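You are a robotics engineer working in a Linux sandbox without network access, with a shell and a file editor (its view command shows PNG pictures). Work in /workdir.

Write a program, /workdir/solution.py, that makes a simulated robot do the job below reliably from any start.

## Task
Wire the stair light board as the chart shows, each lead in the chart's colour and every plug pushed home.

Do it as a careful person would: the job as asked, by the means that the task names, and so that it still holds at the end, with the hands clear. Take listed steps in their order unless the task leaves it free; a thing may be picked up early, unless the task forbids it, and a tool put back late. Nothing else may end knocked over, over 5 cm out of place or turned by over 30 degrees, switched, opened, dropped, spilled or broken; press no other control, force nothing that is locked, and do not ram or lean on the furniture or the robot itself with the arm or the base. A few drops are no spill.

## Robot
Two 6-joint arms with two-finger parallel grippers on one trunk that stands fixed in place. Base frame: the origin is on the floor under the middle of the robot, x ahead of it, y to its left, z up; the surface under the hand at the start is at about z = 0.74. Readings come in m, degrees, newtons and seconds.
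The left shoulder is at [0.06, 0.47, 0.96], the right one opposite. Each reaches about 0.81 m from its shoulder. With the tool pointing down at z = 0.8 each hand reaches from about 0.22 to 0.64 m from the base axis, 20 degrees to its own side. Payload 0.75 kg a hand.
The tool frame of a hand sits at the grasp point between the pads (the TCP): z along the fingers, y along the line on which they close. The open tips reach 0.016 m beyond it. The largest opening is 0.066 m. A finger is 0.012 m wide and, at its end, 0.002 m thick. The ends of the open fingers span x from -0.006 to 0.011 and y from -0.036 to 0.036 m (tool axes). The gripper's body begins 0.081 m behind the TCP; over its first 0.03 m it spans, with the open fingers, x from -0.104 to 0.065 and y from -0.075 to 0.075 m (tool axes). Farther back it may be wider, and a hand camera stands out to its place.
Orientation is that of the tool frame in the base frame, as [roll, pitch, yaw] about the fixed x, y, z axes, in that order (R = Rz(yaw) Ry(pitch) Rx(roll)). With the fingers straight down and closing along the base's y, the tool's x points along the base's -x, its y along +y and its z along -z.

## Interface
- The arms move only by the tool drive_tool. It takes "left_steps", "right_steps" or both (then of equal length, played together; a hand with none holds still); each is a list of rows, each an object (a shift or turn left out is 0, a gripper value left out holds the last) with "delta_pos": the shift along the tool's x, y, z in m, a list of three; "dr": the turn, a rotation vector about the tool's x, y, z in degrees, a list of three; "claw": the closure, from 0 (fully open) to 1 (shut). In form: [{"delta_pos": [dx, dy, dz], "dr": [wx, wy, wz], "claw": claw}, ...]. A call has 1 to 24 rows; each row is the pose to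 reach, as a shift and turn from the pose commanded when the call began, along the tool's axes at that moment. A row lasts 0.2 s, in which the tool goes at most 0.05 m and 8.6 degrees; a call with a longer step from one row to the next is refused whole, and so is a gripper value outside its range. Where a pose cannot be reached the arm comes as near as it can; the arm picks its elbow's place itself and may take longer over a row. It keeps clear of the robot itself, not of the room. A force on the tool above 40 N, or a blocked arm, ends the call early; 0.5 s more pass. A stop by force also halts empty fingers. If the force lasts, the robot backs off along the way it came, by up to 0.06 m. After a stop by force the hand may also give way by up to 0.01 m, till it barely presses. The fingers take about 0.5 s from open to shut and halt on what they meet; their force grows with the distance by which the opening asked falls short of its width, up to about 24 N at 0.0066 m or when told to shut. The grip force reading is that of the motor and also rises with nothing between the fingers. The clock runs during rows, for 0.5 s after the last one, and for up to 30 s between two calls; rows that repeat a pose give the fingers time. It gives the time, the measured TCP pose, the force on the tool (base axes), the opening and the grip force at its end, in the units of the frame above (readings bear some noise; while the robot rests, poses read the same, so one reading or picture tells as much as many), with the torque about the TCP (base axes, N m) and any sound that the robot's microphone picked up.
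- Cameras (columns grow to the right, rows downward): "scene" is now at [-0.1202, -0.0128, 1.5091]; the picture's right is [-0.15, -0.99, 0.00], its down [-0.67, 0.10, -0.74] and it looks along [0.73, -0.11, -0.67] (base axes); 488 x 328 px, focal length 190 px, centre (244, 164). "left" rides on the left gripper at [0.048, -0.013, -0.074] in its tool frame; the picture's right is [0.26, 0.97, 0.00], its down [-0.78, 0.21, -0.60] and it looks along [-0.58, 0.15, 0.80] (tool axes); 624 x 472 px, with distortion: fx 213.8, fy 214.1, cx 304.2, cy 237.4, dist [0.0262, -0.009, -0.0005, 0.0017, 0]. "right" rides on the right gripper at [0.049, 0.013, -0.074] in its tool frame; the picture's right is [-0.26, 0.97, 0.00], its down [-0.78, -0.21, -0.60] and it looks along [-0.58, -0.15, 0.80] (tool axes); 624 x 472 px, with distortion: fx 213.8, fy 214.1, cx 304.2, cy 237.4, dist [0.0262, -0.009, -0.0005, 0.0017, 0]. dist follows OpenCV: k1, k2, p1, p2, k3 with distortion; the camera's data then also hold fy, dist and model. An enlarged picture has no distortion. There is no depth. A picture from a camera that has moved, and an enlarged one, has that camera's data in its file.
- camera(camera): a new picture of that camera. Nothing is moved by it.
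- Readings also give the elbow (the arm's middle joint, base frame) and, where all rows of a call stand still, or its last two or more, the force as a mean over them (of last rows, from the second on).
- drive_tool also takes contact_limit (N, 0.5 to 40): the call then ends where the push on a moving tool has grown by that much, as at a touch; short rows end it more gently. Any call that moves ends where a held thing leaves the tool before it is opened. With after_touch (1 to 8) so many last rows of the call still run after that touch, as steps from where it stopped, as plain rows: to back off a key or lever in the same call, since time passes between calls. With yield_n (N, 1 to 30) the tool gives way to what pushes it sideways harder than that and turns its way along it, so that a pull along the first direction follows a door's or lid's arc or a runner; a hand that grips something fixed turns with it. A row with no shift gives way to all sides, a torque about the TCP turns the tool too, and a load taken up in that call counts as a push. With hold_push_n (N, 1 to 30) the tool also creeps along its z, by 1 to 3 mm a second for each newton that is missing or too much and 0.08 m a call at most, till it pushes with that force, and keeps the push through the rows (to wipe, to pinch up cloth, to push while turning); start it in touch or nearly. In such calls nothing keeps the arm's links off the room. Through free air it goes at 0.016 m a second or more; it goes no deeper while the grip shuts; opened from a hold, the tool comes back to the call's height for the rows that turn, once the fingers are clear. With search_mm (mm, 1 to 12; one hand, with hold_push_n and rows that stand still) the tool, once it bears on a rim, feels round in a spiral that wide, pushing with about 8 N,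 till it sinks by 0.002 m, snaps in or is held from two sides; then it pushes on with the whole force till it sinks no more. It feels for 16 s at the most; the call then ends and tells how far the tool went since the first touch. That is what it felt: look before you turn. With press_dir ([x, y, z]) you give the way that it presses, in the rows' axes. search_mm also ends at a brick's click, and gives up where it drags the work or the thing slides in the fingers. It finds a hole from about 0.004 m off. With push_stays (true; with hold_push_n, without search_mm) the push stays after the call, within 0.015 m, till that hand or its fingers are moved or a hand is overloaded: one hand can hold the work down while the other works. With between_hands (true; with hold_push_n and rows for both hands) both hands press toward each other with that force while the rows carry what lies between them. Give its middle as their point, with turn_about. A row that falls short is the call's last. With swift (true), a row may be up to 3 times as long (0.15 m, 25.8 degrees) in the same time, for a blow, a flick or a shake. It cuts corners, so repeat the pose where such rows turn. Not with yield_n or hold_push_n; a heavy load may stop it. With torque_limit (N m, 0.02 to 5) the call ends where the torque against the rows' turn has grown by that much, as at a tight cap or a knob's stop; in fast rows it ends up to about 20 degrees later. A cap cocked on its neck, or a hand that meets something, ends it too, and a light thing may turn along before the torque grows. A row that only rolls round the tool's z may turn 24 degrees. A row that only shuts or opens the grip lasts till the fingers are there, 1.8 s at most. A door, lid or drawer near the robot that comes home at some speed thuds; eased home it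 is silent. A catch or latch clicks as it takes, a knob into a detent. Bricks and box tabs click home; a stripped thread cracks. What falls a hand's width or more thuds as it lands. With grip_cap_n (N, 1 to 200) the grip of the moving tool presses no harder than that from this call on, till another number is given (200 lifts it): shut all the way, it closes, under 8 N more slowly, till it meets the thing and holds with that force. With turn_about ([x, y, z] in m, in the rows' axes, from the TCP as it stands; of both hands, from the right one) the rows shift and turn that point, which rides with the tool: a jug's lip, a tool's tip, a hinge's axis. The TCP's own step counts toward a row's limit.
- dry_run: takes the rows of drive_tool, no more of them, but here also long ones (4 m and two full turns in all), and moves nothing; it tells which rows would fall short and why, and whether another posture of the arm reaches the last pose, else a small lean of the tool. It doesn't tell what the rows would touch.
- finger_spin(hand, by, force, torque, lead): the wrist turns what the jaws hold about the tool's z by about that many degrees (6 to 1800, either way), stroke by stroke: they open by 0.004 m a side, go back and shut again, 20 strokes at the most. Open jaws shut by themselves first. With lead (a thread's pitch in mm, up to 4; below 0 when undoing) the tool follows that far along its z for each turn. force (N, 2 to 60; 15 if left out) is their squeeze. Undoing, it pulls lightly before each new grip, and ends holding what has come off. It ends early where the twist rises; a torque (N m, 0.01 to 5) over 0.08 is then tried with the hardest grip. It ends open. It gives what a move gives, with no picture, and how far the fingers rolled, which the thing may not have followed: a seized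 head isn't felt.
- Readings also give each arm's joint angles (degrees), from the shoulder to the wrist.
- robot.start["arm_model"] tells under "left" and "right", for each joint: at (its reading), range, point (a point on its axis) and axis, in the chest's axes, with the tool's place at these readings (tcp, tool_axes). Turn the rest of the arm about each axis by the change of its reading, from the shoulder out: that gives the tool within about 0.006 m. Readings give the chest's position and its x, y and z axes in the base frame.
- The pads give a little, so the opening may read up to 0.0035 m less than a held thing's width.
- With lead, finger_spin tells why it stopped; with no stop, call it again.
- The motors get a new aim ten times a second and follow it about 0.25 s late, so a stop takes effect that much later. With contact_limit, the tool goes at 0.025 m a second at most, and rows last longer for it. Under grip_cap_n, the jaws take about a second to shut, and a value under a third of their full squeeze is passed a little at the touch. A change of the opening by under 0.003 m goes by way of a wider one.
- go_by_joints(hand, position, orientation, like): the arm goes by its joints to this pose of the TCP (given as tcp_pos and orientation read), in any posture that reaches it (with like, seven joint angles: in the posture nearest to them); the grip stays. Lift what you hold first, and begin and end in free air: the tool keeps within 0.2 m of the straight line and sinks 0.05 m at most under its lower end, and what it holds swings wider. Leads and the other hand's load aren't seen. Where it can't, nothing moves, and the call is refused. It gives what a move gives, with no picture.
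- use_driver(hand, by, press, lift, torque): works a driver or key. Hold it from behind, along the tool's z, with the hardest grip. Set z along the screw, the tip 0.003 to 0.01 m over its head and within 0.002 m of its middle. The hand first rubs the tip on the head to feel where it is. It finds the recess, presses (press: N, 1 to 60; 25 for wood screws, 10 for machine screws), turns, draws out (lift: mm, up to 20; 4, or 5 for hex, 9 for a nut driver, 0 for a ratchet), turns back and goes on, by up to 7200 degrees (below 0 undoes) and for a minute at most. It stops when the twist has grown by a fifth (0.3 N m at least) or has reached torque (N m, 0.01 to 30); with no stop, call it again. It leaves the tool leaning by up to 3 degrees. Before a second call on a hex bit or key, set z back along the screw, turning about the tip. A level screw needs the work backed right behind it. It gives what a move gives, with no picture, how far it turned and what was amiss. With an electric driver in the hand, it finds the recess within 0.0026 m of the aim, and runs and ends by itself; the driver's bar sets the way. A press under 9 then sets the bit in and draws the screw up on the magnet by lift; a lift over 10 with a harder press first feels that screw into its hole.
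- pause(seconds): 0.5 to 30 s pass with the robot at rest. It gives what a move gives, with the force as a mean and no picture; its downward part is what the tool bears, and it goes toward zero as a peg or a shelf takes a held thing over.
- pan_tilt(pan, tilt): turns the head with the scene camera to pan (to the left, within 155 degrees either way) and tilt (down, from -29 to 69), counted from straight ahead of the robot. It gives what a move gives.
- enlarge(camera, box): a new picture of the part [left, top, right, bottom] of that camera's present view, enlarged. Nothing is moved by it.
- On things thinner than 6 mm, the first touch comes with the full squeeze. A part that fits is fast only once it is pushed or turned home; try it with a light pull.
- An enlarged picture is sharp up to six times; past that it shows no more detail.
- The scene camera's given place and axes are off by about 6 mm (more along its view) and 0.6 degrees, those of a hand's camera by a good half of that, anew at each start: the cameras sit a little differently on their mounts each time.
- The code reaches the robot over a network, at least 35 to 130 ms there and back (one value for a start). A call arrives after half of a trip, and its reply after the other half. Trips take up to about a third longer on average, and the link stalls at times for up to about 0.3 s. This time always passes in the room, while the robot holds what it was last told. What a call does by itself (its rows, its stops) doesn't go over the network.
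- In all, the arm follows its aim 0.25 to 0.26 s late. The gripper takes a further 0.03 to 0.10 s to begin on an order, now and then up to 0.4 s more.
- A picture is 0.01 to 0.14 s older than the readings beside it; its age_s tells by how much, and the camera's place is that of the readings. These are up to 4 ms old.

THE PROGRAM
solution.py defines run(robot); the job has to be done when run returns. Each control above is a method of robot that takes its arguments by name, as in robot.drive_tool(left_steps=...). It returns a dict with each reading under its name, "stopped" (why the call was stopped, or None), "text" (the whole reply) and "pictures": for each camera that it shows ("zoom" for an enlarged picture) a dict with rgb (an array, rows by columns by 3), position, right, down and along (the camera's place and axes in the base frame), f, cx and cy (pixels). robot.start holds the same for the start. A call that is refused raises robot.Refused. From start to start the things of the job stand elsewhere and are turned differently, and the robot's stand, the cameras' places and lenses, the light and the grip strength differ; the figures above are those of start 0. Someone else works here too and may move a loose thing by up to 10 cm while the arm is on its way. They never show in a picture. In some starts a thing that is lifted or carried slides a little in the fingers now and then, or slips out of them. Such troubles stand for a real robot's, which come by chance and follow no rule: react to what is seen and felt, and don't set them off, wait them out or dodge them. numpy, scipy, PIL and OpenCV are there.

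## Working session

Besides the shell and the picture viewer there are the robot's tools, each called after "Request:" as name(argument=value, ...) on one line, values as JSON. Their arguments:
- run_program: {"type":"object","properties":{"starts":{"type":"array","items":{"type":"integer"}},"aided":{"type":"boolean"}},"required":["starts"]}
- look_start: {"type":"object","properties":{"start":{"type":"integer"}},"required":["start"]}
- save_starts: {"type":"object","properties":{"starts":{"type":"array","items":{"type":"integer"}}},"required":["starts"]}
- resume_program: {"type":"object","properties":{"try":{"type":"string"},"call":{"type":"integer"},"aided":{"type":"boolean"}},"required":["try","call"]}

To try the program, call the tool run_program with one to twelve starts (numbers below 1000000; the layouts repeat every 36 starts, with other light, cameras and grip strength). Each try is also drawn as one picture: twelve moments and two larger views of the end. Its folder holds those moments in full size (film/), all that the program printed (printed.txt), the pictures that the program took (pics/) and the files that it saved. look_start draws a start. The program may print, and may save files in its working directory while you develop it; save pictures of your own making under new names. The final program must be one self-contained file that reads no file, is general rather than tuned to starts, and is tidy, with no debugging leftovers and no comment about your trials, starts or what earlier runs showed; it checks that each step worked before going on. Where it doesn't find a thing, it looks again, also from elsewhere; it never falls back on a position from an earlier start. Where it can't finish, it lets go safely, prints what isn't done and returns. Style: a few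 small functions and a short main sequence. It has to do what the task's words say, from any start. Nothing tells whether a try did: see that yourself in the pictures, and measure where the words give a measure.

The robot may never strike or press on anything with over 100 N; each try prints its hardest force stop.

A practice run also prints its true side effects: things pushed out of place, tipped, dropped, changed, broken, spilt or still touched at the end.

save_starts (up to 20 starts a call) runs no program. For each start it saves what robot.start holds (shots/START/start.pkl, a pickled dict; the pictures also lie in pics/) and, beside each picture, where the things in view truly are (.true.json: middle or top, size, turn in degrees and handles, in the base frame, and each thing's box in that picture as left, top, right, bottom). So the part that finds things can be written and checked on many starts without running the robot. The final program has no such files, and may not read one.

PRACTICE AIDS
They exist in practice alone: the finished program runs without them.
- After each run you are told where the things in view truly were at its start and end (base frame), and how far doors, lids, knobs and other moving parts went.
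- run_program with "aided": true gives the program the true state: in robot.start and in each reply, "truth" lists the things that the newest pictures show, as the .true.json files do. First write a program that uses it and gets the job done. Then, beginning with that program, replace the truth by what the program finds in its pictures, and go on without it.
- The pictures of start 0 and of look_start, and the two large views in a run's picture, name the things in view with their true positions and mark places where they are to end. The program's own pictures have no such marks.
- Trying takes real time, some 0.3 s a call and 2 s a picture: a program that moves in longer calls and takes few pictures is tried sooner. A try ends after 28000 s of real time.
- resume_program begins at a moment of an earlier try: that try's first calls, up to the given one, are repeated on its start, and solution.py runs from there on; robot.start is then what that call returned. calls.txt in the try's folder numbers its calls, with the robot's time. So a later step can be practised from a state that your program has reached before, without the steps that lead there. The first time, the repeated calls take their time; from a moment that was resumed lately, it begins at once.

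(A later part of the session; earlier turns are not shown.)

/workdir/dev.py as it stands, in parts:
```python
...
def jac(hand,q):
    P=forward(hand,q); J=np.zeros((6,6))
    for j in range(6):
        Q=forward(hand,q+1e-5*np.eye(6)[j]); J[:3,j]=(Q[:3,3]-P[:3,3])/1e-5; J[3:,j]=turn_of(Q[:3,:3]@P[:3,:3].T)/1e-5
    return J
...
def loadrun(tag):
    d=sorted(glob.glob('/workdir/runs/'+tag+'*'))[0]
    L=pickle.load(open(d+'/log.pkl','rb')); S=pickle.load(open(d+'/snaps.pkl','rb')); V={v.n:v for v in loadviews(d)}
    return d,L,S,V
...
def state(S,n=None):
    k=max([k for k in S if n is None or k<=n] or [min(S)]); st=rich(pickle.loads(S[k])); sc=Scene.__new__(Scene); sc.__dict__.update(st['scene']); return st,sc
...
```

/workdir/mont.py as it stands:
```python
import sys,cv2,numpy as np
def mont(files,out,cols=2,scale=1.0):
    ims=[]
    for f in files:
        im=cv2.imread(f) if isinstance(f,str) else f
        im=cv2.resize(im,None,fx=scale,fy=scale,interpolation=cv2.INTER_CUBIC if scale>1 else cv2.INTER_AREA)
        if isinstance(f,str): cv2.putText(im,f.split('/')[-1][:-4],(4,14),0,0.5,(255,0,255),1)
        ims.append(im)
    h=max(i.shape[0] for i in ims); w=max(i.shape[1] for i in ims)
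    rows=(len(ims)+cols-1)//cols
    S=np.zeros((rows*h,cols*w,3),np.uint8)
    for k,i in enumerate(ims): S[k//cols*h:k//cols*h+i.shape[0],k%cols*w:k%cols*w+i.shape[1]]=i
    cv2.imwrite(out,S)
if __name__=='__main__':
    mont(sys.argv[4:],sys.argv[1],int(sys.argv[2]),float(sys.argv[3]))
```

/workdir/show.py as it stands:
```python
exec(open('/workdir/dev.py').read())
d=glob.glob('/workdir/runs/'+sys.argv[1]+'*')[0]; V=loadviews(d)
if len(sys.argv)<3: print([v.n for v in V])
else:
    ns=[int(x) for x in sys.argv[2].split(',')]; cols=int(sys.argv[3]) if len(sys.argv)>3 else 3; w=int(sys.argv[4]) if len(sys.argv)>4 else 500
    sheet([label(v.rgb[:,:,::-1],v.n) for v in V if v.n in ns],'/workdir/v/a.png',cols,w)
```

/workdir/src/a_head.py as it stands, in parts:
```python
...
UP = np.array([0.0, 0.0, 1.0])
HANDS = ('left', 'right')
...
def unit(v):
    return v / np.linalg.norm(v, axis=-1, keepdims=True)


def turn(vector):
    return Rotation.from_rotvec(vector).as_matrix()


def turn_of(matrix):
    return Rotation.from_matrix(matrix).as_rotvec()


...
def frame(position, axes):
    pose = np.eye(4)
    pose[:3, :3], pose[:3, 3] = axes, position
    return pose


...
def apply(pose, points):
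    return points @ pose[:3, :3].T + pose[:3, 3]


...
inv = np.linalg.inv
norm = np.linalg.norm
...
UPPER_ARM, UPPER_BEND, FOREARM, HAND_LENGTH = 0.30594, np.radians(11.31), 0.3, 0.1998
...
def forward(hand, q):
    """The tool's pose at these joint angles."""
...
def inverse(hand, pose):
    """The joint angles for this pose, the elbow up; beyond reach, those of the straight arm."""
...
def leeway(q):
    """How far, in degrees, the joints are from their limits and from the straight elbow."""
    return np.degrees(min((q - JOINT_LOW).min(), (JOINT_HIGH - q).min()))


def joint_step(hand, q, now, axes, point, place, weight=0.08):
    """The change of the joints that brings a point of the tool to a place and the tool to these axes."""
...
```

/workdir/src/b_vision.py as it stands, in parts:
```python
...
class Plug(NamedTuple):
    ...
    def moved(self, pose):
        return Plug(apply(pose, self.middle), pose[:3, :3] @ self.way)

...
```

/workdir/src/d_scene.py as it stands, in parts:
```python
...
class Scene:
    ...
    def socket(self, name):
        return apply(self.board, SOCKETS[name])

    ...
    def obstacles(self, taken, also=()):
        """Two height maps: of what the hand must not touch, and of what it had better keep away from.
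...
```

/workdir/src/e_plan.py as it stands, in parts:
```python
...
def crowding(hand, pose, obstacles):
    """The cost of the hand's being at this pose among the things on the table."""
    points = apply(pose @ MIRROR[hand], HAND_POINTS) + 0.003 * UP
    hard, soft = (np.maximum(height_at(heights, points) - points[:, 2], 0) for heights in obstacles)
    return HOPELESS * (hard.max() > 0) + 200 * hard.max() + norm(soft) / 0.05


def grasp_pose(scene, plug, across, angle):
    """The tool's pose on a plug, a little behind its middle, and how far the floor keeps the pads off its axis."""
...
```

View /workdir/v/a.png

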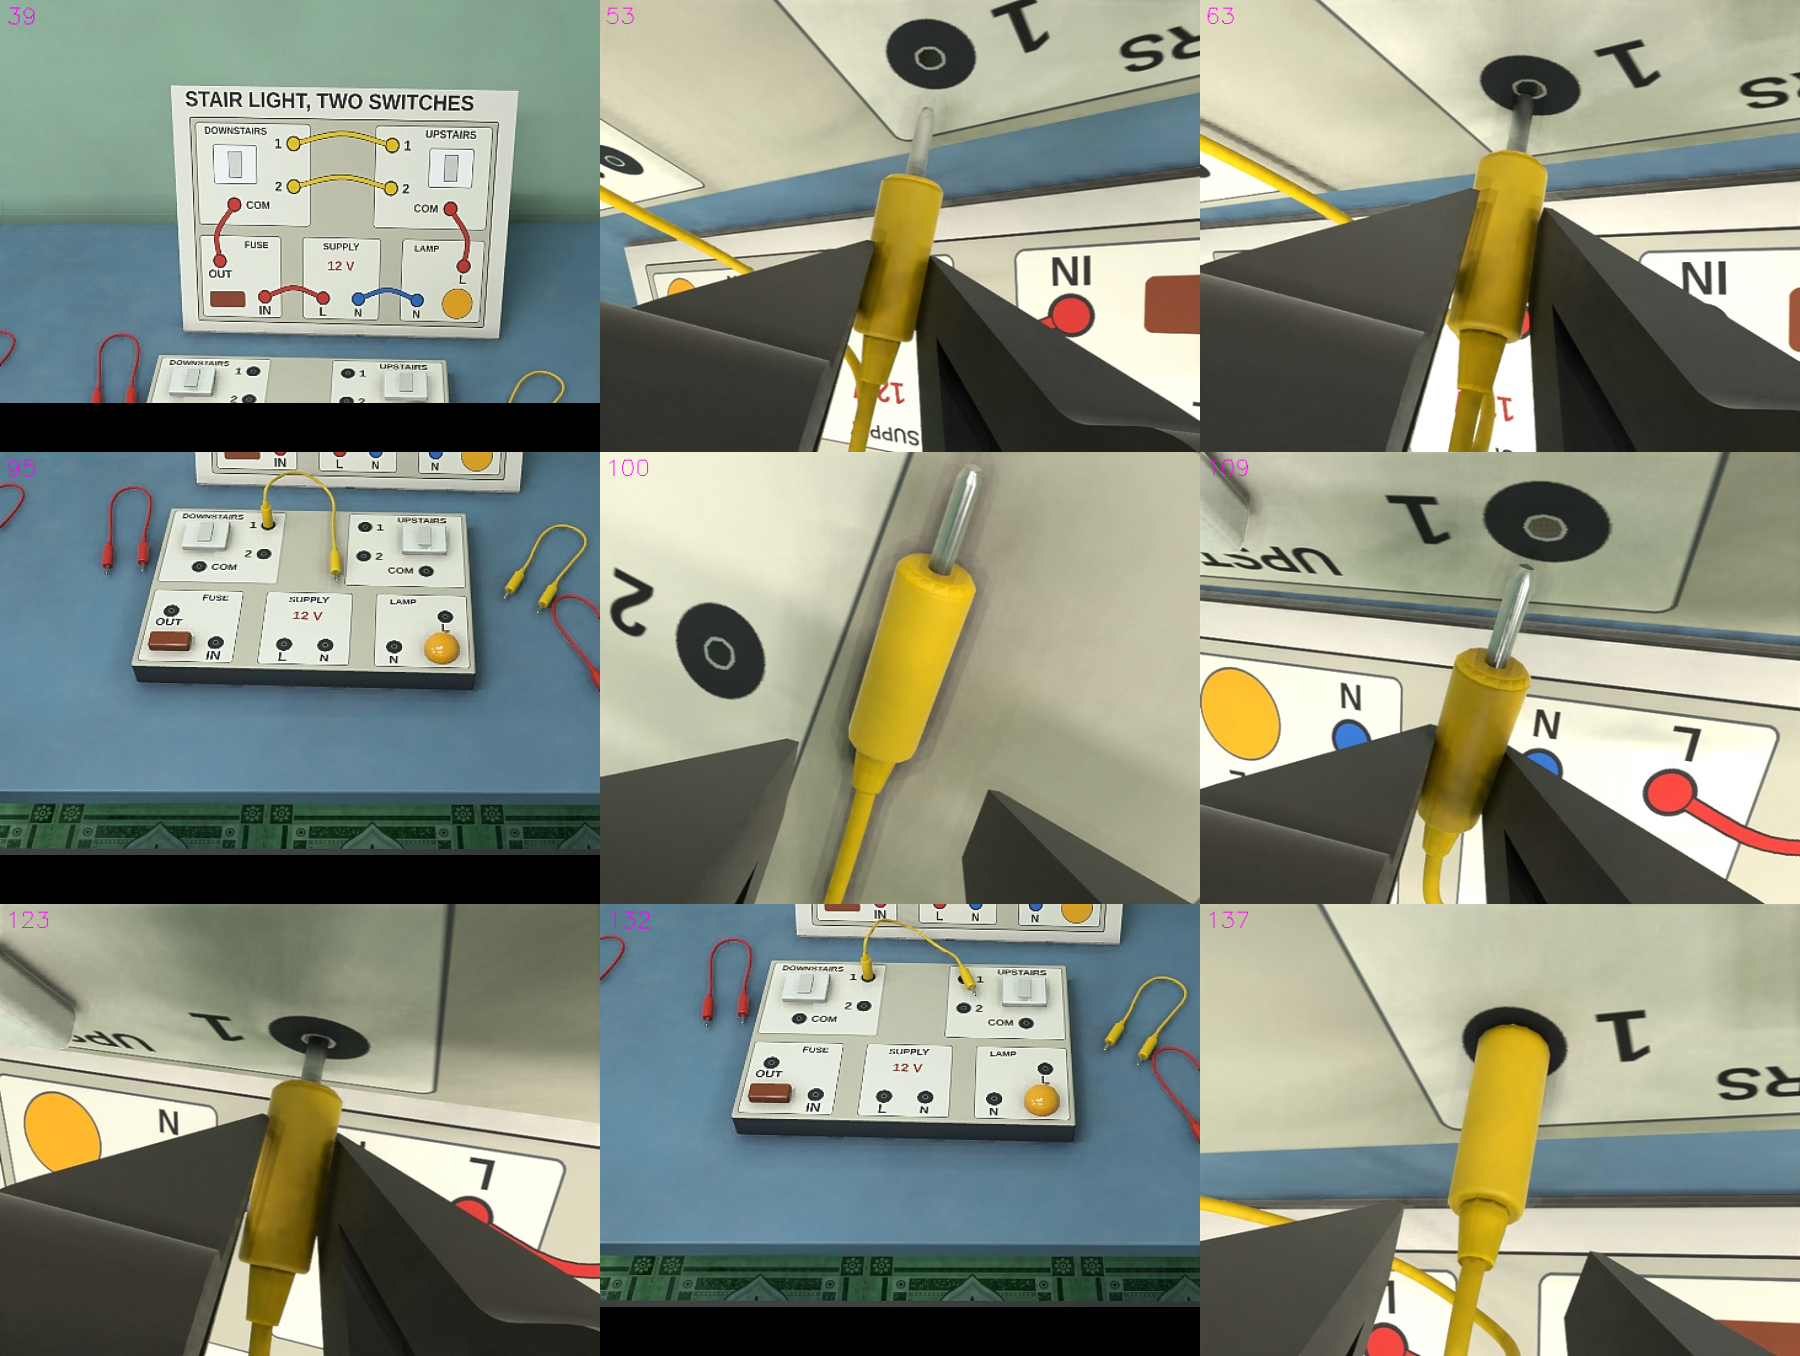

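```bash
cd /workdir; cat > t18.py <<'E'
exec(open('dev.py').read())
for tag in ['018_start0','018_start7','018_start8','017']:
    d,L,S,V=loadrun(tag)
    for h in HANDS:
        X=[];T=[];Q=[];D=[];prev=None;ok=True
        for name,k,r,cmd in L:
            if h+'_joint angles' not in r: continue
            q=np.radians(np.delete(r[h+'_joint angles'],2))
            if name=='drive_tool' and h+'_steps' in k and not r['stopped']:
                # command after the call is logged before the update -> recompute
                s=k[h+'_steps'][-1]; P=forward(h,cmd[h])@frame(s.get('delta_pos',[0,0,0]),turn(np.radians(s.get('dr',[0,0,0]))))
                c=cmd[h].copy()
                for _ in range(30): c=c+np.clip(joint_step(h,c,forward(h,c),P[:3,:3],np.zeros(3),P[:3,3]),-.2,.2)
                w=np.r_[r[h+'_force'],r[h+'_wrist_torque']]
                X.append(np.degrees(q-c));T.append(jac(h,q).T@w);Q.append(q);D.append(q-prev)
            prev=q
        if len(X)<20: continue
        X,T,Q,D=map(np.array,(X,T,Q,D)); print(tag,h,len(X))
        g2=np.sin(Q[:,1]+UPPER_BEND); g3=np.sin(Q[:,1]+Q[:,2])
        for j in range(6):
            A=np.c_[T[:,j],np.ones(len(X))] if j not in(1,2) else np.c_[T[:,j],np.ones(len(X)),g2,g3]
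            f=least_squares(lambda p:A@p-X[:,j],np.zeros(A.shape[1]),loss='soft_l1',f_scale=0.05)
            up=T[D[:,j]>0.01,j];dn=T[D[:,j]<-0.01,j]
            print(' j',j+1,'deg/Nm',f.x.round(3),'res',np.percentile(np.abs(f.fun),[50,90]).round(2),'fric',np.median(up).round(2),np.median(dn).round(2),'T range',T[:,j].min().round(1),T[:,j].max().round(1))
E
python3 t18.py
```

```text
018_start0 right 62
 j 1 deg/Nm [0.198 0.118] res [0.17 0.44] fric 0.34 0.16 T range -1.6 1.1
 j 2 deg/Nm [ 0.266  1.541  0.29  -0.581] res [0.19 0.87] fric -1.67 -0.61 T range -7.8 2.8
 j 3 deg/Nm [ 0.164 -0.729  0.127  1.034] res [0.29 0.55] fric -2.31 2.19 T range -4.8 4.0
 j 4 deg/Nm [-0.24  0.01] res [0.32 0.9 ] fric 0.03 -0.09 T range -0.5 0.3
 j 5 deg/Nm [0.128 0.086] res [0.18 0.44] fric -1.48 -0.13 T range -3.4 3.5
 j 6 deg/Nm [-2.218 -0.116] res [0.34 1.04] fric 0.04 -0.07 T range -0.2 0.1
018_start7 right 40
 j 1 deg/Nm [ 0.015 -0.073] res [0.08 0.23] fric 0.06 0.0 T range -0.7 0.7
 j 2 deg/Nm [ 0.345  6.259 -0.42  -5.478] res [0.37 0.77] fric -0.63 -1.25 T range -9.0 13.7
 j 3 deg/Nm [ 0.214  3.577 -0.79  -3.129] res [0.11 0.26] fric -1.95 2.21 T range -3.6 2.9
 j 4 deg/Nm [-0.633  0.07 ] res [0.41 1.11] fric -0.06 0.07 T range -0.3 0.4
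 j 5 deg/Nm [0.099 0.11 ] res [0.23 0.55] fric -1.28 0.27 T range -2.7 1.9
 j 6 deg/Nm [ 2.439 -0.093] res [0.49 1.26] fric 0.07 -0.05 T range -0.1 0.1
018_start8 left 92
 j 1 deg/Nm [-0.002 -0.015] res [0.12 0.3 ] fric 0.04 -0.06 T range -1.3 1.6
 j 2 deg/Nm [ 0.236 -1.712  0.716  2.751] res [0.3  0.95] fric -0.07 -0.06 T range -14.6 9.0
 j 3 deg/Nm [ 0.211 -0.675 -0.08   1.128] res [0.16 0.5 ] fric -1.67 2.15 T range -8.1 3.5
 j 4 deg/Nm [ 0.174 -0.024] res [0.33 1.01] fric 0.01 0.0 T range -0.3 0.9
 j 5 deg/Nm [0.099 0.061] res [0.2  0.51] fric -1.22 0.39 T range -3.3 2.9
 j 6 deg/Nm [0.528 0.011] res [0.39 1.06] fric 0.05 -0.06 T range -0.1 0.1
017 left 224
 j 1 deg/Nm [ 0.077 -0.001] res [0.11 0.22] fric -0.05 0.14 T range -1.1 1.4
 j 2 deg/Nm [0.31  0.558 0.412 0.305] res [0.27 0.59] fric -0.73 1.15 T range -6.8 3.3
 j 3 deg/Nm [ 0.209  0.355 -0.221  0.12 ] res [0.15 0.33] fric -1.81 1.56 T range -4.1 3.5
 j 4 deg/Nm [0.038 0.018] res [0.51 3.01] fric -0.06 0.06 T range -0.3 0.3
 j 5 deg/Nm [0.083 0.081] res [0.22 0.54] fric -0.23 -0.07 T range -3.0 2.4
 j 6 deg/Nm [ 3.22  -0.085] res [0.43 2.92] fric 0.05 -0.06 T range -0.1 0.1
017 right 317
 j 1 deg/Nm [ 0.26  -0.057] res [0.12 0.29] fric 0.07 0.21 T range -0.9 1.2
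 j 2 deg/Nm [0.25  0.009 0.786 0.486] res [0.27 0.73] fric -1.07 1.97 T range -11.8 4.3
 j 3 deg/Nm [ 0.212  0.325 -0.22   0.14 ] res [0.15 0.38] fric -1.79 1.47 T range -7.4 3.7
 j 4 deg/Nm [ 0.102 -0.056] res [0.31 1.03] fric -0.02 0.03 T range -0.4 0.4
 j 5 deg/Nm [0.173 0.061] res [0.24 0.61] fric 0.22 -0.29 T range -4.5 3.2
 j 6 deg/Nm [ 0.668 -0.055] res [0.27 1.05] fric 0.03 -0.03 T range -0.1 0.1
```

```bash
cd /workdir; cp -r src old/src_018; sed -n 76,84p runs/018_start7/calls.txt | cut -c1-250; cat > solution.py <<'E'
import numpy as np
from scipy.spatial.transform import Rotation
def run(robot):
    r=robot.start
    R=Rotation.from_euler('xyz',r['right_orientation'],degrees=True).as_matrix(); up=R.T@np.array([0,0,1.])
    z0=r['right_tcp_pos'][2]
    def show(t,r): print(t,r['right_tcp_pos'],r['right_force'],r['right_wrist_torque'],r['right_width'],r['stopped'],r.get('heard'),r['time_s'])
    show('start',r)
    for f in (8,12,16,20,25,30):
        try:
            r=robot.drive_tool(right_steps=[{}]*4,hold_push_n=f,press_dir=up.tolist(),yield_n=1)
        except robot.Refused as e:
            print('refused',e)
            r=robot.drive_tool(right_steps=[{}]*4,hold_push_n=f,press_dir=up.tolist())
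        show(f,r); 
        if f==8: print(r['text'][:900])
        if r['right_tcp_pos'][2]>z0+0.006: break
E
```

```text
76 118.6 s drive_tool
77 118.7 s enlarge
78 120.1 s drive_tool
79 121.1 s drive_tool
80 122.1 s drive_tool
81 122.9 s drive_tool
82 123.8 s drive_tool
83 124.6 s drive_tool
84 125.4 s drive_tool
```

Request:
resume_program(try="018_start7", call=80, aided=true)

```text
start 7: the program ran to its end; ended at 129 s after 6 calls; force stops 1, the hardest at 40 N; side effects: yellow lead b is still touched; picture: runs/019_start7/film.png
truly, at the start (base frame, m): red lead middle [0.609, 0.285, 0.743]; red plug middle [0.526, 0.295, 0.746], turned -82.0 degrees; red plug middle [0.531, 0.253, 0.746], turned -82.0 degrees; red lead middle [0.463, -0.357, 0.743]; red plug middle [0.392, -0.311, 0.746], turned -108.0 degrees; red plug middle [0.379, -0.351, 0.746], turned -108.0 degrees; yellow lead middle [0.657, 0.348, 0.743]; yellow plug middle [0.582, 0.376, 0.746], turned -102.0 degrees; yellow plug middle [0.573, 0.335, 0.746], turned -102.0 degrees; yellow lead middle [0.554, -0.224, 0.743]; yellow plug middle [0.471, -0.215, 0.746], turned -81.0 degrees; yellow plug middle [0.478, -0.257, 0.746], turned -81.0 degrees; red lead middle [0.442, 0.524, 0.743]; red plug middle [0.365, 0.49, 0.746], turned -52.0 degrees; red plug middle [0.391, 0.457, 0.746], turned -52.0 degrees; blue lead middle [0.638, -0.429, 0.743]
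truly, at the end (base frame, m): red lead middle [0.609, 0.285, 0.743]; red plug middle [0.526, 0.295, 0.746], turned -82.0 degrees; red plug middle [0.531, 0.253, 0.746], turned -82.0 degrees; red lead middle [0.463, -0.357, 0.743]; red plug middle [0.392, -0.311, 0.746], turned -108.0 degrees; red plug middle [0.379, -0.351, 0.746], turned -108.0 degrees; yellow lead middle [0.657, 0.348, 0.743]; yellow plug middle [0.582, 0.376, 0.746], turned -102.0 degrees; yellow plug middle [0.573, 0.335, 0.746], turned -102.0 degrees; yellow lead middle [0.579, 0.018, 0.805]; yellow plug middle [0.52, 0.105, 0.782], turned -130.0 degrees; yellow plug middle [0.542, -0.037, 0.789], turned -40.0 degrees; red lead middle [0.442, 0.524, 0.743]; red plug middle [0.365, 0.49, 0.746], turned -52.0 degrees; red plug middle [0.391, 0.457, 0.746], turned -52.0 degrees; wiring board middle [0.459, 0.032, 0.767], turned -97.0 degrees
start [0.5527, -0.0345, 0.8075] [-8.5, -7.8, 2.9] [0.23, -0.13, -0.06] 0.0103 None None 120.8
8 [0.5519, -0.0352, 0.8079] [2.4, 1.0, -6.7] [0.35, -0.37, -0.05] 0.0103 None None 122.1
time_s: 122.1
left_tcp_pos: [0.2796, 0.5997, 1.0463]
left_orientation: [-179.4, -0.6, -180.0]
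left_force: [0.4, -0.1, -0.4]
left_mean force: [0.52, 0.06, 0.01]
left_wrist_torque: [0.0, 0.03, 0.03]
left_width: 0.0659
left_gripper_force: 0.2
left_joint angles: [-30.7, -19.1, 0.0, 112.3, 0.2, 87.6, -30.7]
left_elbow: [0.0253, 0.4495, 1.2614]
right_tcp_pos: [0.5519, -0.0352, 0.8079]
right_orientation: [176.8, 38.1, -143.6]
right_force: [2.4, 1.0, -6.7]
right_mean force: [-2.55, -2.5, -3.5]
right_wrist_torque: [0.35, -0.37, -0.05]
right_width: 0.0103
right_gripper_force: 32.0
right_joint angles: [41.4, 50.2, 0.0, 67.9, 0.3, 23.8, 3.7]
right_elbow: [0.2605, -0.2892, 1.1032]
right joints allow a turn about the tool's z of: [170.0, -180.0]
chest position: [0.0002, 0.0002, 0.96]
chest axes: [[1.0, 0.0, -0.0002], [0.0, 1.0, -0.0001], [0.0002, 0.0001, 1.0]]
head pan, tilt: [0.1, 49.9]
12 [0.5505, -0.0364, 0.8082] [19.7, 19.0, -17.7] [0.28, -0.44, 0.03] 0.0103 None None 123.5
16 [0.5485, -0.0379, 0.8084] [20.4, 16.7, -22.6] [0.39, -0.26, 0.02] 0.0103 None None 124.8
20 [0.5464, -0.0392, 0.8086] [0.7, -0.7, -4.3] [-0.14, 0.04, 0.01] 0.0103 stopped in row 4 (right hand): the force on the tool passed its limit at 40 N (the readings are from after the stop); the commanded pose is now the measured one None 126.3
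25 [0.5439, -0.0408, 0.8088] [15.1, 12.9, -15.3] [0.14, 0.05, -0.04] 0.0103 None None 127.7
30 [0.5401, -0.0432, 0.809] [13.1, 12.7, -21.8] [0.35, -0.26, 0.01] 0.0103 None None 129.1
```

```bash
cd /workdir; cat src/a_head.py > solution.py; cat >> solution.py <<'E'
def jac(hand,q):
    P=forward(hand,q); J=np.zeros((6,6))
    for j in range(6):
        Q=forward(hand,q+1e-5*np.eye(6)[j]); J[:3,j]=(Q[:3,3]-P[:3,3])/1e-5; J[3:,j]=turn_of(Q[:3,:3]@P[:3,:3].T)/1e-5
    return J
def run(robot):
    r=robot.start; h='right'
    def show(t,r): print(t,r['right_tcp_pos'],r['right_force'],r['right_wrist_torque'],r['right_width'],r['stopped'],r.get('heard'),r['time_s'],[ (np.round(t['centre'],4)) for t in r.get('truth') or [] if 'board' in t['name']])
    show('start',r); z0=r['right_tcp_pos'][2]
    C=np.radians([0.2,0.27,0.21,0.1,0.1,0.1])
    for f in (5,10,14,18,22,26,30,34):
        q=np.radians(np.delete(r['right_joint angles'],2)); J=jac(h,q); fw=unit(forward(h,q)[:3,2]*[1,1,0])
        want=-f*UP+6*fw
        dq=C*(J[:3].T@(np.array(r['right_force'])-want))
        s=inv(forward(h,q))@forward(h,q+dq)
        r=robot.drive_tool(right_steps=[{'delta_pos':s[:3,3].tolist(),'dr':np.degrees(turn_of(s[:3,:3])).tolist()}]*2)
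        show(f,r)
        if r['right_tcp_pos'][2]>z0+0.008: break
E
```

```text
(no output)
```

Request:
resume_program(try="018_start7", call=80, aided=true)

```text
start 7: the program ran to its end; ended at 129 s after 8 calls; force stops 0; side effects: yellow lead b is still touched; picture: runs/020_start7/film.png
truly, at the start (base frame, m): red lead middle [0.609, 0.285, 0.743]; red plug middle [0.526, 0.295, 0.746], turned -82.0 degrees; red plug middle [0.531, 0.253, 0.746], turned -82.0 degrees; red lead middle [0.463, -0.357, 0.743]; red plug middle [0.392, -0.311, 0.746], turned -108.0 degrees; red plug middle [0.379, -0.351, 0.746], turned -108.0 degrees; yellow lead middle [0.657, 0.348, 0.743]; yellow plug middle [0.582, 0.376, 0.746], turned -102.0 degrees; yellow plug middle [0.573, 0.335, 0.746], turned -102.0 degrees; yellow lead middle [0.554, -0.224, 0.743]; yellow plug middle [0.471, -0.215, 0.746], turned -81.0 degrees; yellow plug middle [0.478, -0.257, 0.746], turned -81.0 degrees; red lead middle [0.442, 0.524, 0.743]; red plug middle [0.365, 0.49, 0.746], turned -52.0 degrees; red plug middle [0.391, 0.457, 0.746], turned -52.0 degrees; blue lead middle [0.638, -0.429, 0.743]
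truly, at the end (base frame, m): red lead middle [0.609, 0.285, 0.743]; red lead middle [0.463, -0.357, 0.743]; red plug middle [0.392, -0.311, 0.746], turned -108.0 degrees; red plug middle [0.379, -0.351, 0.746], turned -108.0 degrees; yellow lead middle [0.657, 0.348, 0.743]; yellow plug middle [0.582, 0.376, 0.746], turned -102.0 degrees; yellow plug middle [0.573, 0.335, 0.746], turned -102.0 degrees; yellow lead middle [0.597, 0.037, 0.808]; yellow plug middle [0.525, 0.114, 0.782], turned -124.0 degrees; yellow plug middle [0.562, -0.022, 0.807], turned -40.0 degrees; red lead middle [0.442, 0.524, 0.743]; red plug middle [0.365, 0.49, 0.746], turned -52.0 degrees; red plug middle [0.391, 0.457, 0.746], turned -52.0 degrees; wiring board middle [0.466, 0.036, 0.767], turned -94.0 degrees; wiring chart middle [0.748, 0.109, 0.873], turned -92.0 degrees
start [0.5527, -0.0345, 0.8075] [-8.5, -7.8, 2.9] [0.23, -0.13, -0.06] 0.0103 None None 120.8 [array([0.466, 0.036, 0.767])]
5 [0.5527, -0.0345, 0.8076] [-1.6, -1.7, -2.0] [0.28, -0.27, -0.02] 0.0103 None None 121.7 [array([0.466, 0.036, 0.767])]
10 [0.5523, -0.0349, 0.8078] [-0.9, -1.4, -9.0] [0.29, -0.47, 0.04] 0.0103 None None 122.7 [array([0.466, 0.036, 0.767])]
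14 [0.5523, -0.0349, 0.8079] [12.7, 9.9, -10.5] [0.08, 0.01, -0.02] 0.0103 None None 123.7 [array([0.466, 0.036, 0.767])]
18 [0.5524, -0.0349, 0.8085] [7.1, 7.2, -17.9] [-0.2, 0.12, 0.01] 0.0103 None None 124.6 [array([0.466, 0.036, 0.767])]
22 [0.5529, -0.0346, 0.8096] [4.9, 4.5, -19.8] [-0.25, 0.19, 0.02] 0.0103 None None 125.6 [array([0.466, 0.036, 0.767])]
26 [0.5531, -0.0346, 0.8102] [6.3, 5.6, -26.6] [-0.2, 0.12, -0.02] 0.0103 None None 126.6 [array([0.466, 0.036, 0.767])]
30 [0.5535, -0.0339, 0.8116] [11.6, 9.9, -29.6] [-0.32, 0.54, -0.02] 0.0103 None None 127.5 [array([0.466, 0.036, 0.767])]
34 [0.5613, -0.0276, 0.8261] [2.3, 2.9, 0.1] [0.21, -0.12, -0.02] 0.0103 stopped in row 2 (right hand): the arm was blocked; the commanded pose is now the measured one pop 128.7 [array([0.466, 0.036, 0.767])]
```

```bash
cd /workdir; cat > t19.py <<'E'
exec(open('dev.py').read())
for tag,n in (('018_start7',74),('018_start8',134)):
    d,L,S,V=loadrun(tag); st,sc=state(S,n)
    a=list(sc.standing)[0]
    plug=min((p for c,p in sc.loose if c=='yellow'),key=lambda p:norm(p.middle-sc.socket(a)))
    print(tag,a,plug,plug.moved(inv(sc.board)))
    ob=sc.obstacles(plug); down=-UP
    for h in HANDS:
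        print(h)
        for roll in (-24,-16,-8,0,8,16,24):
            s=''
            for ang in range(50,141,10):
                ac=turn(np.radians(roll)*plug.way)@down
                pose,lift=grasp_pose(sc,plug,ac,np.radians(ang)); q=inverse(h,pose)
                s+=' %3d/%2.0f/%4.1f'%(leeway(q),lift*1000,crowding(h,pose,ob))
            print(roll,s)
E
python3 t19.py; python3 show.py 018_start7 72,77 2 800
```

```text
018_start7 upstairs 1 Plug(middle=array([0.5235, 0.1241, 0.7823]), way=array([-0.797,  0.604,  0.   ])) Plug(middle=array([-0.0906,  0.0528,  0.006 ]), way=array([-0.5477, -0.8367,  0.    ]))
left
-24  -12/10/49.0 -10/ 9/31.9  -9/ 8/27.6  -8/ 7/27.7   3/ 6/28.2  14/ 7/28.1  21/ 8/28.0  25/ 9/27.9  27/10/27.9  27/10/27.8
-16  -11/ 8/50.8 -10/ 7/36.3  -9/ 6/28.7  -8/ 5/28.7   5/ 4/29.2  16/ 5/29.1  22/ 6/29.0  26/ 7/28.9  28/ 8/28.9  28/ 8/28.9
-8  -11/ 6/53.6 -10/ 5/41.4  -8/ 4/30.0  -8/ 3/29.9   6/ 2/30.3  16/ 3/30.2  23/ 4/30.1  27/ 5/30.0  29/ 6/30.0  29/ 6/30.0
0  -11/ 4/57.5 -10/ 4/44.0  -8/ 3/31.6  -8/ 1/31.1   6/ 0/31.4  17/ 1/31.3  23/ 3/31.2  27/ 4/31.1  29/ 4/31.1  29/ 5/31.2
8  -11/ 6/59.3 -10/ 5/47.1  -8/ 4/36.0  -8/ 3/31.0   6/ 2/31.5  16/ 3/31.3  23/ 4/31.2  27/ 5/31.2  29/ 6/31.2  29/ 6/31.3
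16  -11/ 8/62.6 -10/ 7/49.5  -9/ 6/38.2  -8/ 5/31.3   5/ 4/31.5  15/ 5/31.4  22/ 6/31.3  26/ 7/31.2  28/ 8/31.2  28/ 8/31.3
24  -12/10/66.4 -10/ 9/54.7  -9/ 8/44.2  -8/ 7/33.5   2/ 6/31.6  14/ 7/31.4  20/ 8/31.3  25/ 9/31.3  27/10/31.3  27/10/31.5
right
-24  -12/10/49.0 -10/ 9/31.9  -9/ 8/27.6  -9/ 7/27.7  -8/ 6/28.2  -9/ 7/28.1  -9/ 8/28.0 -10/ 9/27.9 -12/10/27.9 -14/10/27.8
-16  -11/ 8/50.8 -10/ 7/36.3  -9/ 6/28.7  -8/ 5/28.7  -8/ 4/29.2  -8/ 5/29.1  -9/ 6/29.0 -10/ 7/28.9 -11/ 8/28.9 -13/ 8/28.9
-8  -11/ 6/53.6 -10/ 5/41.4  -8/ 4/30.0  -8/ 3/29.9  -8/ 2/30.3  -8/ 3/30.2  -8/ 4/30.1  -9/ 5/30.0 -11/ 6/30.0 -13/ 6/30.0
0  -11/ 4/57.5 -10/ 4/44.0  -8/ 3/31.6  -8/ 1/31.1  -8/ 0/31.4  -8/ 1/31.3  -8/ 3/31.2  -9/ 4/31.1 -11/ 4/31.1 -13/ 5/31.2
8  -11/ 6/59.3 -10/ 5/47.1  -9/ 4/36.0  -8/ 3/31.0  -8/ 2/31.5  -8/ 3/31.3  -8/ 4/31.2  -9/ 5/31.2 -11/ 6/31.2 -13/ 6/31.3
16  -11/ 8/62.6 -10/ 7/49.5  -9/ 6/38.2  -8/ 5/31.3  -8/ 4/31.5  -8/ 5/31.4  -9/ 6/31.3 -10/ 7/31.2 -11/ 8/31.2 -13/ 8/31.3
24  -12/10/66.4 -10/ 9/54.7  -9/ 8/44.2  -9/ 7/33.5  -9/ 6/31.6  -9/ 7/31.4  -9/ 8/31.3 -10/ 9/31.3 -11/10/31.3 -13/10/31.5
018_start8 downstairs 1 Plug(middle=array([0.6094, 0.0147, 0.7822]), way=array([-0.9476, -0.3194,  0.    ])) Plug(middle=array([0.0598, 0.0885, 0.006 ]), way=array([ 0.3476, -0.9376,  0.    ]))
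left
-24  -12/10/92.0 -10/ 9/73.3  -9/ 8/58.6  -9/ 7/44.2  -9/ 6/27.8  -9/ 7/ 0.3  -9/ 8/25.6 -10/ 9/26.2 -12/10/26.5 -14/10/27.7
-16  -11/ 8/85.1 -10/ 7/68.6  -9/ 6/53.7  -8/ 5/41.1  -8/ 4/ 0.2  -8/ 5/ 0.2  -9/ 6/ 0.3 -10/ 7/ 0.4 -11/ 8/25.7 -13/ 8/26.9
-8  -11/ 6/82.9 -10/ 5/66.2  -9/ 4/50.1  -8/ 3/35.3  -8/ 2/ 0.1  -8/ 3/ 0.0  -8/ 4/ 0.1  -9/ 5/ 0.1 -11/ 6/ 0.2 -13/ 6/ 0.4
0  -11/ 4/81.2 -10/ 4/64.7  -8/ 3/48.4  -8/ 1/29.5  -8/ 0/ 0.0  -8/ 1/ 0.0  -8/ 3/ 0.0  -9/ 4/ 0.1 -11/ 4/ 0.2 -13/ 5/ 0.3
8  -11/ 6/77.4 -10/ 5/60.5  -8/ 4/44.4  -8/ 3/28.2  -8/ 2/ 0.0  -8/ 3/ 0.0  -8/ 4/ 0.0  -9/ 5/ 0.0 -11/ 6/ 0.0 -13/ 6/ 0.1
16  -11/ 8/75.6 -10/ 7/57.5  -9/ 6/40.9  -8/ 5/27.1  -8/ 4/ 0.6  -8/ 5/ 0.2  -8/ 6/ 0.0 -10/ 7/ 0.0 -11/ 8/ 0.0 -14/ 8/ 0.0
24  -12/10/73.4 -10/ 9/56.4  -9/ 8/38.5  -9/ 7/27.6  -8/ 6/ 1.7  -8/ 7/ 0.6  -9/ 8/ 0.2  -1/ 9/ 0.0   0/10/ 0.0  -2/10/ 0.0
right
-24  -12/10/92.0 -10/ 9/73.3  -9/ 8/58.6  -9/ 7/44.2  -9/ 6/27.8  -9/ 7/ 0.3  -9/ 8/25.6 -10/ 9/26.2   1/10/26.5   4/10/27.7
-16  -11/ 8/85.1 -10/ 7/68.6  -9/ 6/53.7  -8/ 5/41.1  -8/ 4/ 0.2  -8/ 5/ 0.2  -8/ 6/ 0.3 -10/ 7/ 0.4  -1/ 8/25.7   3/ 8/26.9
-8  -11/ 6/82.9 -10/ 5/66.2  -9/ 4/50.1  -8/ 3/35.3  -8/ 2/ 0.1  -8/ 3/ 0.0  -8/ 4/ 0.1  -9/ 5/ 0.1 -11/ 6/ 0.2   0/ 6/ 0.4
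0  -11/ 4/81.2 -10/ 4/64.7  -9/ 3/48.4  -8/ 1/29.5  -8/ 0/ 0.0  -8/ 1/ 0.0  -8/ 3/ 0.0  -9/ 4/ 0.1 -11/ 4/ 0.2  -3/ 5/ 0.3
8  -11/ 6/77.4 -10/ 5/60.5  -9/ 4/44.4  -8/ 3/28.2  -8/ 2/ 0.0  -8/ 3/ 0.0  -8/ 4/ 0.0  -9/ 5/ 0.0 -11/ 6/ 0.0  -9/ 6/ 0.1
16  -11/ 8/75.6 -10/ 7/57.5  -9/ 6/40.9  -8/ 5/27.1  -8/ 4/ 0.6  -8/ 5/ 0.2  -9/ 6/ 0.0 -10/ 7/ 0.0 -11/ 8/ 0.0 -14/ 8/ 0.0
24  -12/10/73.4 -10/ 9/56.4  -9/ 8/38.5  -9/ 7/27.6  -9/ 6/ 1.7  -9/ 7/ 0.6  -9/ 8/ 0.2 -10/ 9/ 0.0 -12/10/ 0.0 -14/10/ 0.0
```

View /workdir/runs/018_start0/film.png

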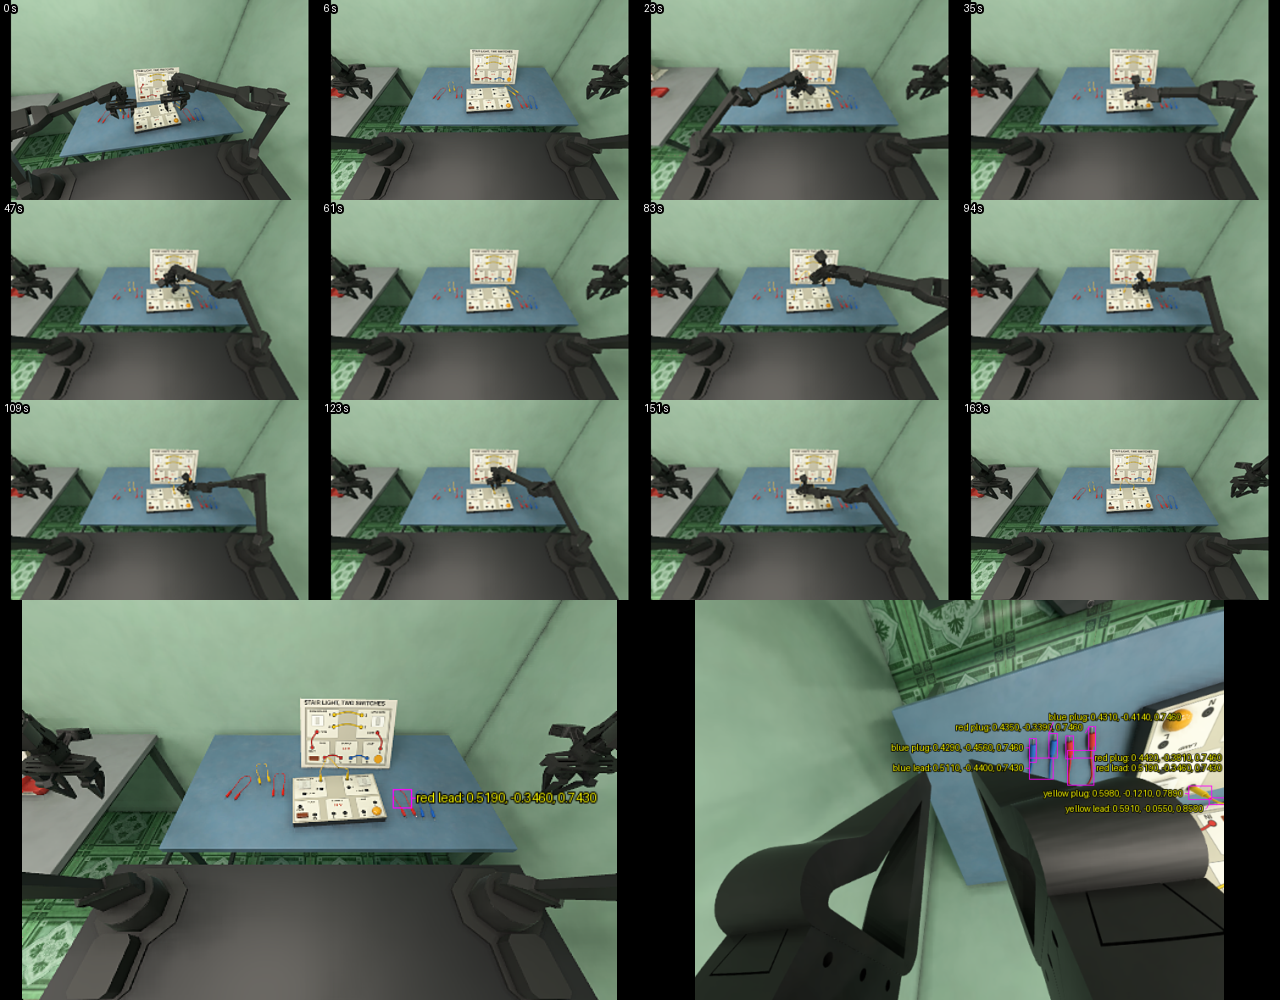

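```bash
cd /workdir; cat > t20.py <<'E'
exec(open('dev.py').read())
for tag,a,b in (('018_start0',53,81),('018_start7',50,75),('018_start8',48,98)):
    d,L,S,V=loadrun(tag); st,sc=state(S); print(tag); last=None
    for n in range(a,b):
        name,k,r,cmd=L[n-1]
        T=[t for t in r.get('truth') or [] if 'yellow plug' in t['name']]
        s=' | '.join('%s t%s %s'%((apply(inv(sc.board),np.array(t['centre']))*1000).round(),t['tilt'],t.get('turn')) for t in T if norm(apply(inv(sc.board),np.array(t['centre']))[:2]/[1.9,1.6])<0.12)
        if s!=last: print(n,name,s)
        last=s
print(T[0])
E
python3 t20.py; python3 show.py 018_start0 57,67,78,83,92,106 3 600
```

```text
018_start0
53 drive_tool 
54 drive_tool [-16. -90. 285.] t36 None | [-121.  -84.  105.] t13 None
55 drive_tool [ 44. 104.  43.] t37 None | [ 2. 37.  6.] t90 None
56 drive_tool [ 45. 106.  34.] t37 None | [ 6. 46.  6.] t90 None
57 enlarge [ 45. 106.  34.] t37 None | [ 6. 47.  6.] t90 None
58 drive_tool [ 45. 106.  24.] t37 None | [ 6. 52.  6.] t90 None
59 drive_tool [ 45. 107.  20.] t37 None | [ 7. 55.  6.] t90 None
60 drive_tool [ 44. 108.  21.] t38 None | [ 8. 57.  6.] t90 None
61 drive_tool [ 45. 105.  20.] t34 None | [ 9. 58.  6.] t90 None
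62 drive_tool [ 49. 101.  22.] t22 None | [-26.  70.   6.] t91 None
63 drive_tool [51. 98. 23.] t13 None | [53. 55.  6.] t90 None
64 drive_tool [53. 97. 22.] t7 None | [53. 56.  6.] t90 None
65 drive_tool [55. 96. 22.] t3 None | [53. 56.  6.] t90 None
66 drive_tool [54. 95. 22.] t2 None | [54. 57.  6.] t88 None
68 drive_tool [54. 95. 22.] t2 None | [53. 57.  6.] t90 None
69 drive_tool [54. 95. 18.] t2 None | [52. 57.  6.] t90 None
70 drive_tool [54. 95. 17.] t2 None | [52. 57.  6.] t90 None
71 drive_tool [54. 95. 13.] t3 None | [52. 57.  6.] t90 None
73 drive_tool [55. 96. 13.] t4 None | [52. 57.  6.] t90 None
74 drive_tool [55. 95. 13.] t1 None | [52. 57.  6.] t90 None
75 drive_tool [55. 95. 13.] t1 None | [56. 53.  6.] t90 None
018_start7
50 drive_tool 
51 drive_tool [-106.  -27.  104.] t12 None | [-62. -40. 284.] t22 None
52 drive_tool [-89.  46.   9.] t73 None | [53. 98. 46.] t21 None
53 drive_tool [-87.  49.   6.] t90 None | [54. 99. 33.] t21 None
54 enlarge [-87.  49.   6.] t90 None | [ 54. 100.  33.] t21 None
55 drive_tool [-87.  49.   6.] t90 None | [ 52. 101.  28.] t20 None
56 drive_tool [-88.  49.   6.] t90 None | [ 53. 100.  23.] t21 None
58 drive_tool [-88.  49.   6.] t90 None | [ 53. 100.  22.] t21 None
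59 drive_tool [-88.  49.   6.] t90 None | [57. 97. 22.] t10 None
60 drive_tool [-88.  49.   6.] t90 None | [59. 94. 22.] t2 None
61 drive_tool [-88.  49.   6.] t90 None | [59. 94. 22.] t1 None
64 drive_tool [-88.  49.   6.] t90 None | [59. 94. 18.] t1 None
65 drive_tool [-88.  49.   6.] t90 None | [59. 94. 17.] t2 None
66 drive_tool [-88.  50.   6.] t90 None | [59. 94. 13.] t2 None
68 drive_tool [-89.  49.   6.] t90 None | [59. 94. 13.] t2 None
69 drive_tool [-90.  52.   6.] t90 None | [59. 94. 13.] t1 None
018_start8
48 drive_tool 
49 drive_tool [-43. -77. 276.] t26 None | [  9. -32.  92.] t11 None
50 drive_tool [  6. -92. 284.] t15 None | [ 45. -51. 105.] t6 None
51 drive_tool [-56.  94.  46.] t16 None | [32.  3.  9.] t73 None
52 drive_tool [-57.  98.  36.] t15 None | [31.  6.  9.] t73 None
54 drive_tool [-54.  98.  28.] t15 None | [30.  8.  9.] t73 None
55 drive_tool [-53.  99.  26.] t15 None | [30.  8.  9.] t73 None
56 drive_tool [-53.  99.  25.] t15 None | [31. 10.  6.] t90 None
57 drive_tool [-53. 100.  25.] t15 None | [31. 11.  6.] t90 None
58 drive_tool [-53.  99.  25.] t15 None | [31. 11.  6.] t90 None
59 drive_tool [-54.  98.  25.] t11 None | [31. 11.  6.] t90 None
60 drive_tool [-59.  93.  26.] t3 None | [30. 13.  6.] t90 None
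65 drive_tool [-58.  94.  26.] t1 None | [30. 13.  6.] t90 None
68 drive_tool [-57.  95.  26.] t2 None | [30. 13.  6.] t90 None
69 drive_tool [-58.  94.  26.] t2 None | [30. 13.  6.] t90 None
70 drive_tool [-58.  95.  35.] t2 None | [30. 13.  6.] t90 None
71 drive_tool [-58.  95.  44.] t2 None | [30. 14.  6.] t90 None
72 drive_tool [-60.  89.  36.] t2 None | [24. 16.  6.] t90 None
73 enlarge [-60.  89.  36.] t2 None | [23. 16.  6.] t90 None
74 drive_tool [-63.  90.  27.] t1 None | [23. 16.  6.] t90 None
75 drive_tool [-62.  91.  27.] t1 None | [23. 16.  6.] t90 None
76 drive_tool [-60.  91.  28.] t1 None | [24. 16.  6.] t90 None
77 drive_tool [-61.  91.  26.] t1 None | [24. 16.  6.] t90 None
78 drive_tool [-61.  91.  26.] t1 None | [23. 17.  6.] t90 None
79 drive_tool [-60.  92.  23.] t0 None | [23. 18.  6.] t90 None
80 drive_tool [-60.  92.  19.] t1 None | [25. 19.  6.] t90 None
81 drive_tool [-60.  93.  18.] t2 None | [25. 19.  6.] t90 None
82 drive_tool [-59.  93.  18.] t4 None | [25. 19.  6.] t90 None
83 drive_tool [-59.  94.  17.] t5 None | [25. 19.  6.] t90 None
84 drive_tool [-58.  94.  17.] t7 None | [25. 20.  6.] t90 None
86 drive_tool [-58.  94.  17.] t6 None | [24. 21.  6.] t90 None
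88 drive_tool [-59.  94.  16.] t5 None | [24. 21.  6.] t90 None
89 drive_tool [-60.  92.  12.] t0 None | [24. 21.  6.] t90 None
90 drive_tool [-60.  92.  12.] t0 None | [25. 23.  6.] t90 None
91 drive_tool [-60.  92.  13.] t0 None | [24. 24.  6.] t90 None
{'name': 'yellow plug', 'centre': [0.616, 0.134, 0.789], 'size': [0.012, 0.012, 0.053], 'yaw': -127.0, 'tilt': 0, 'foot_top_z': [0.762, 0.815]}
```

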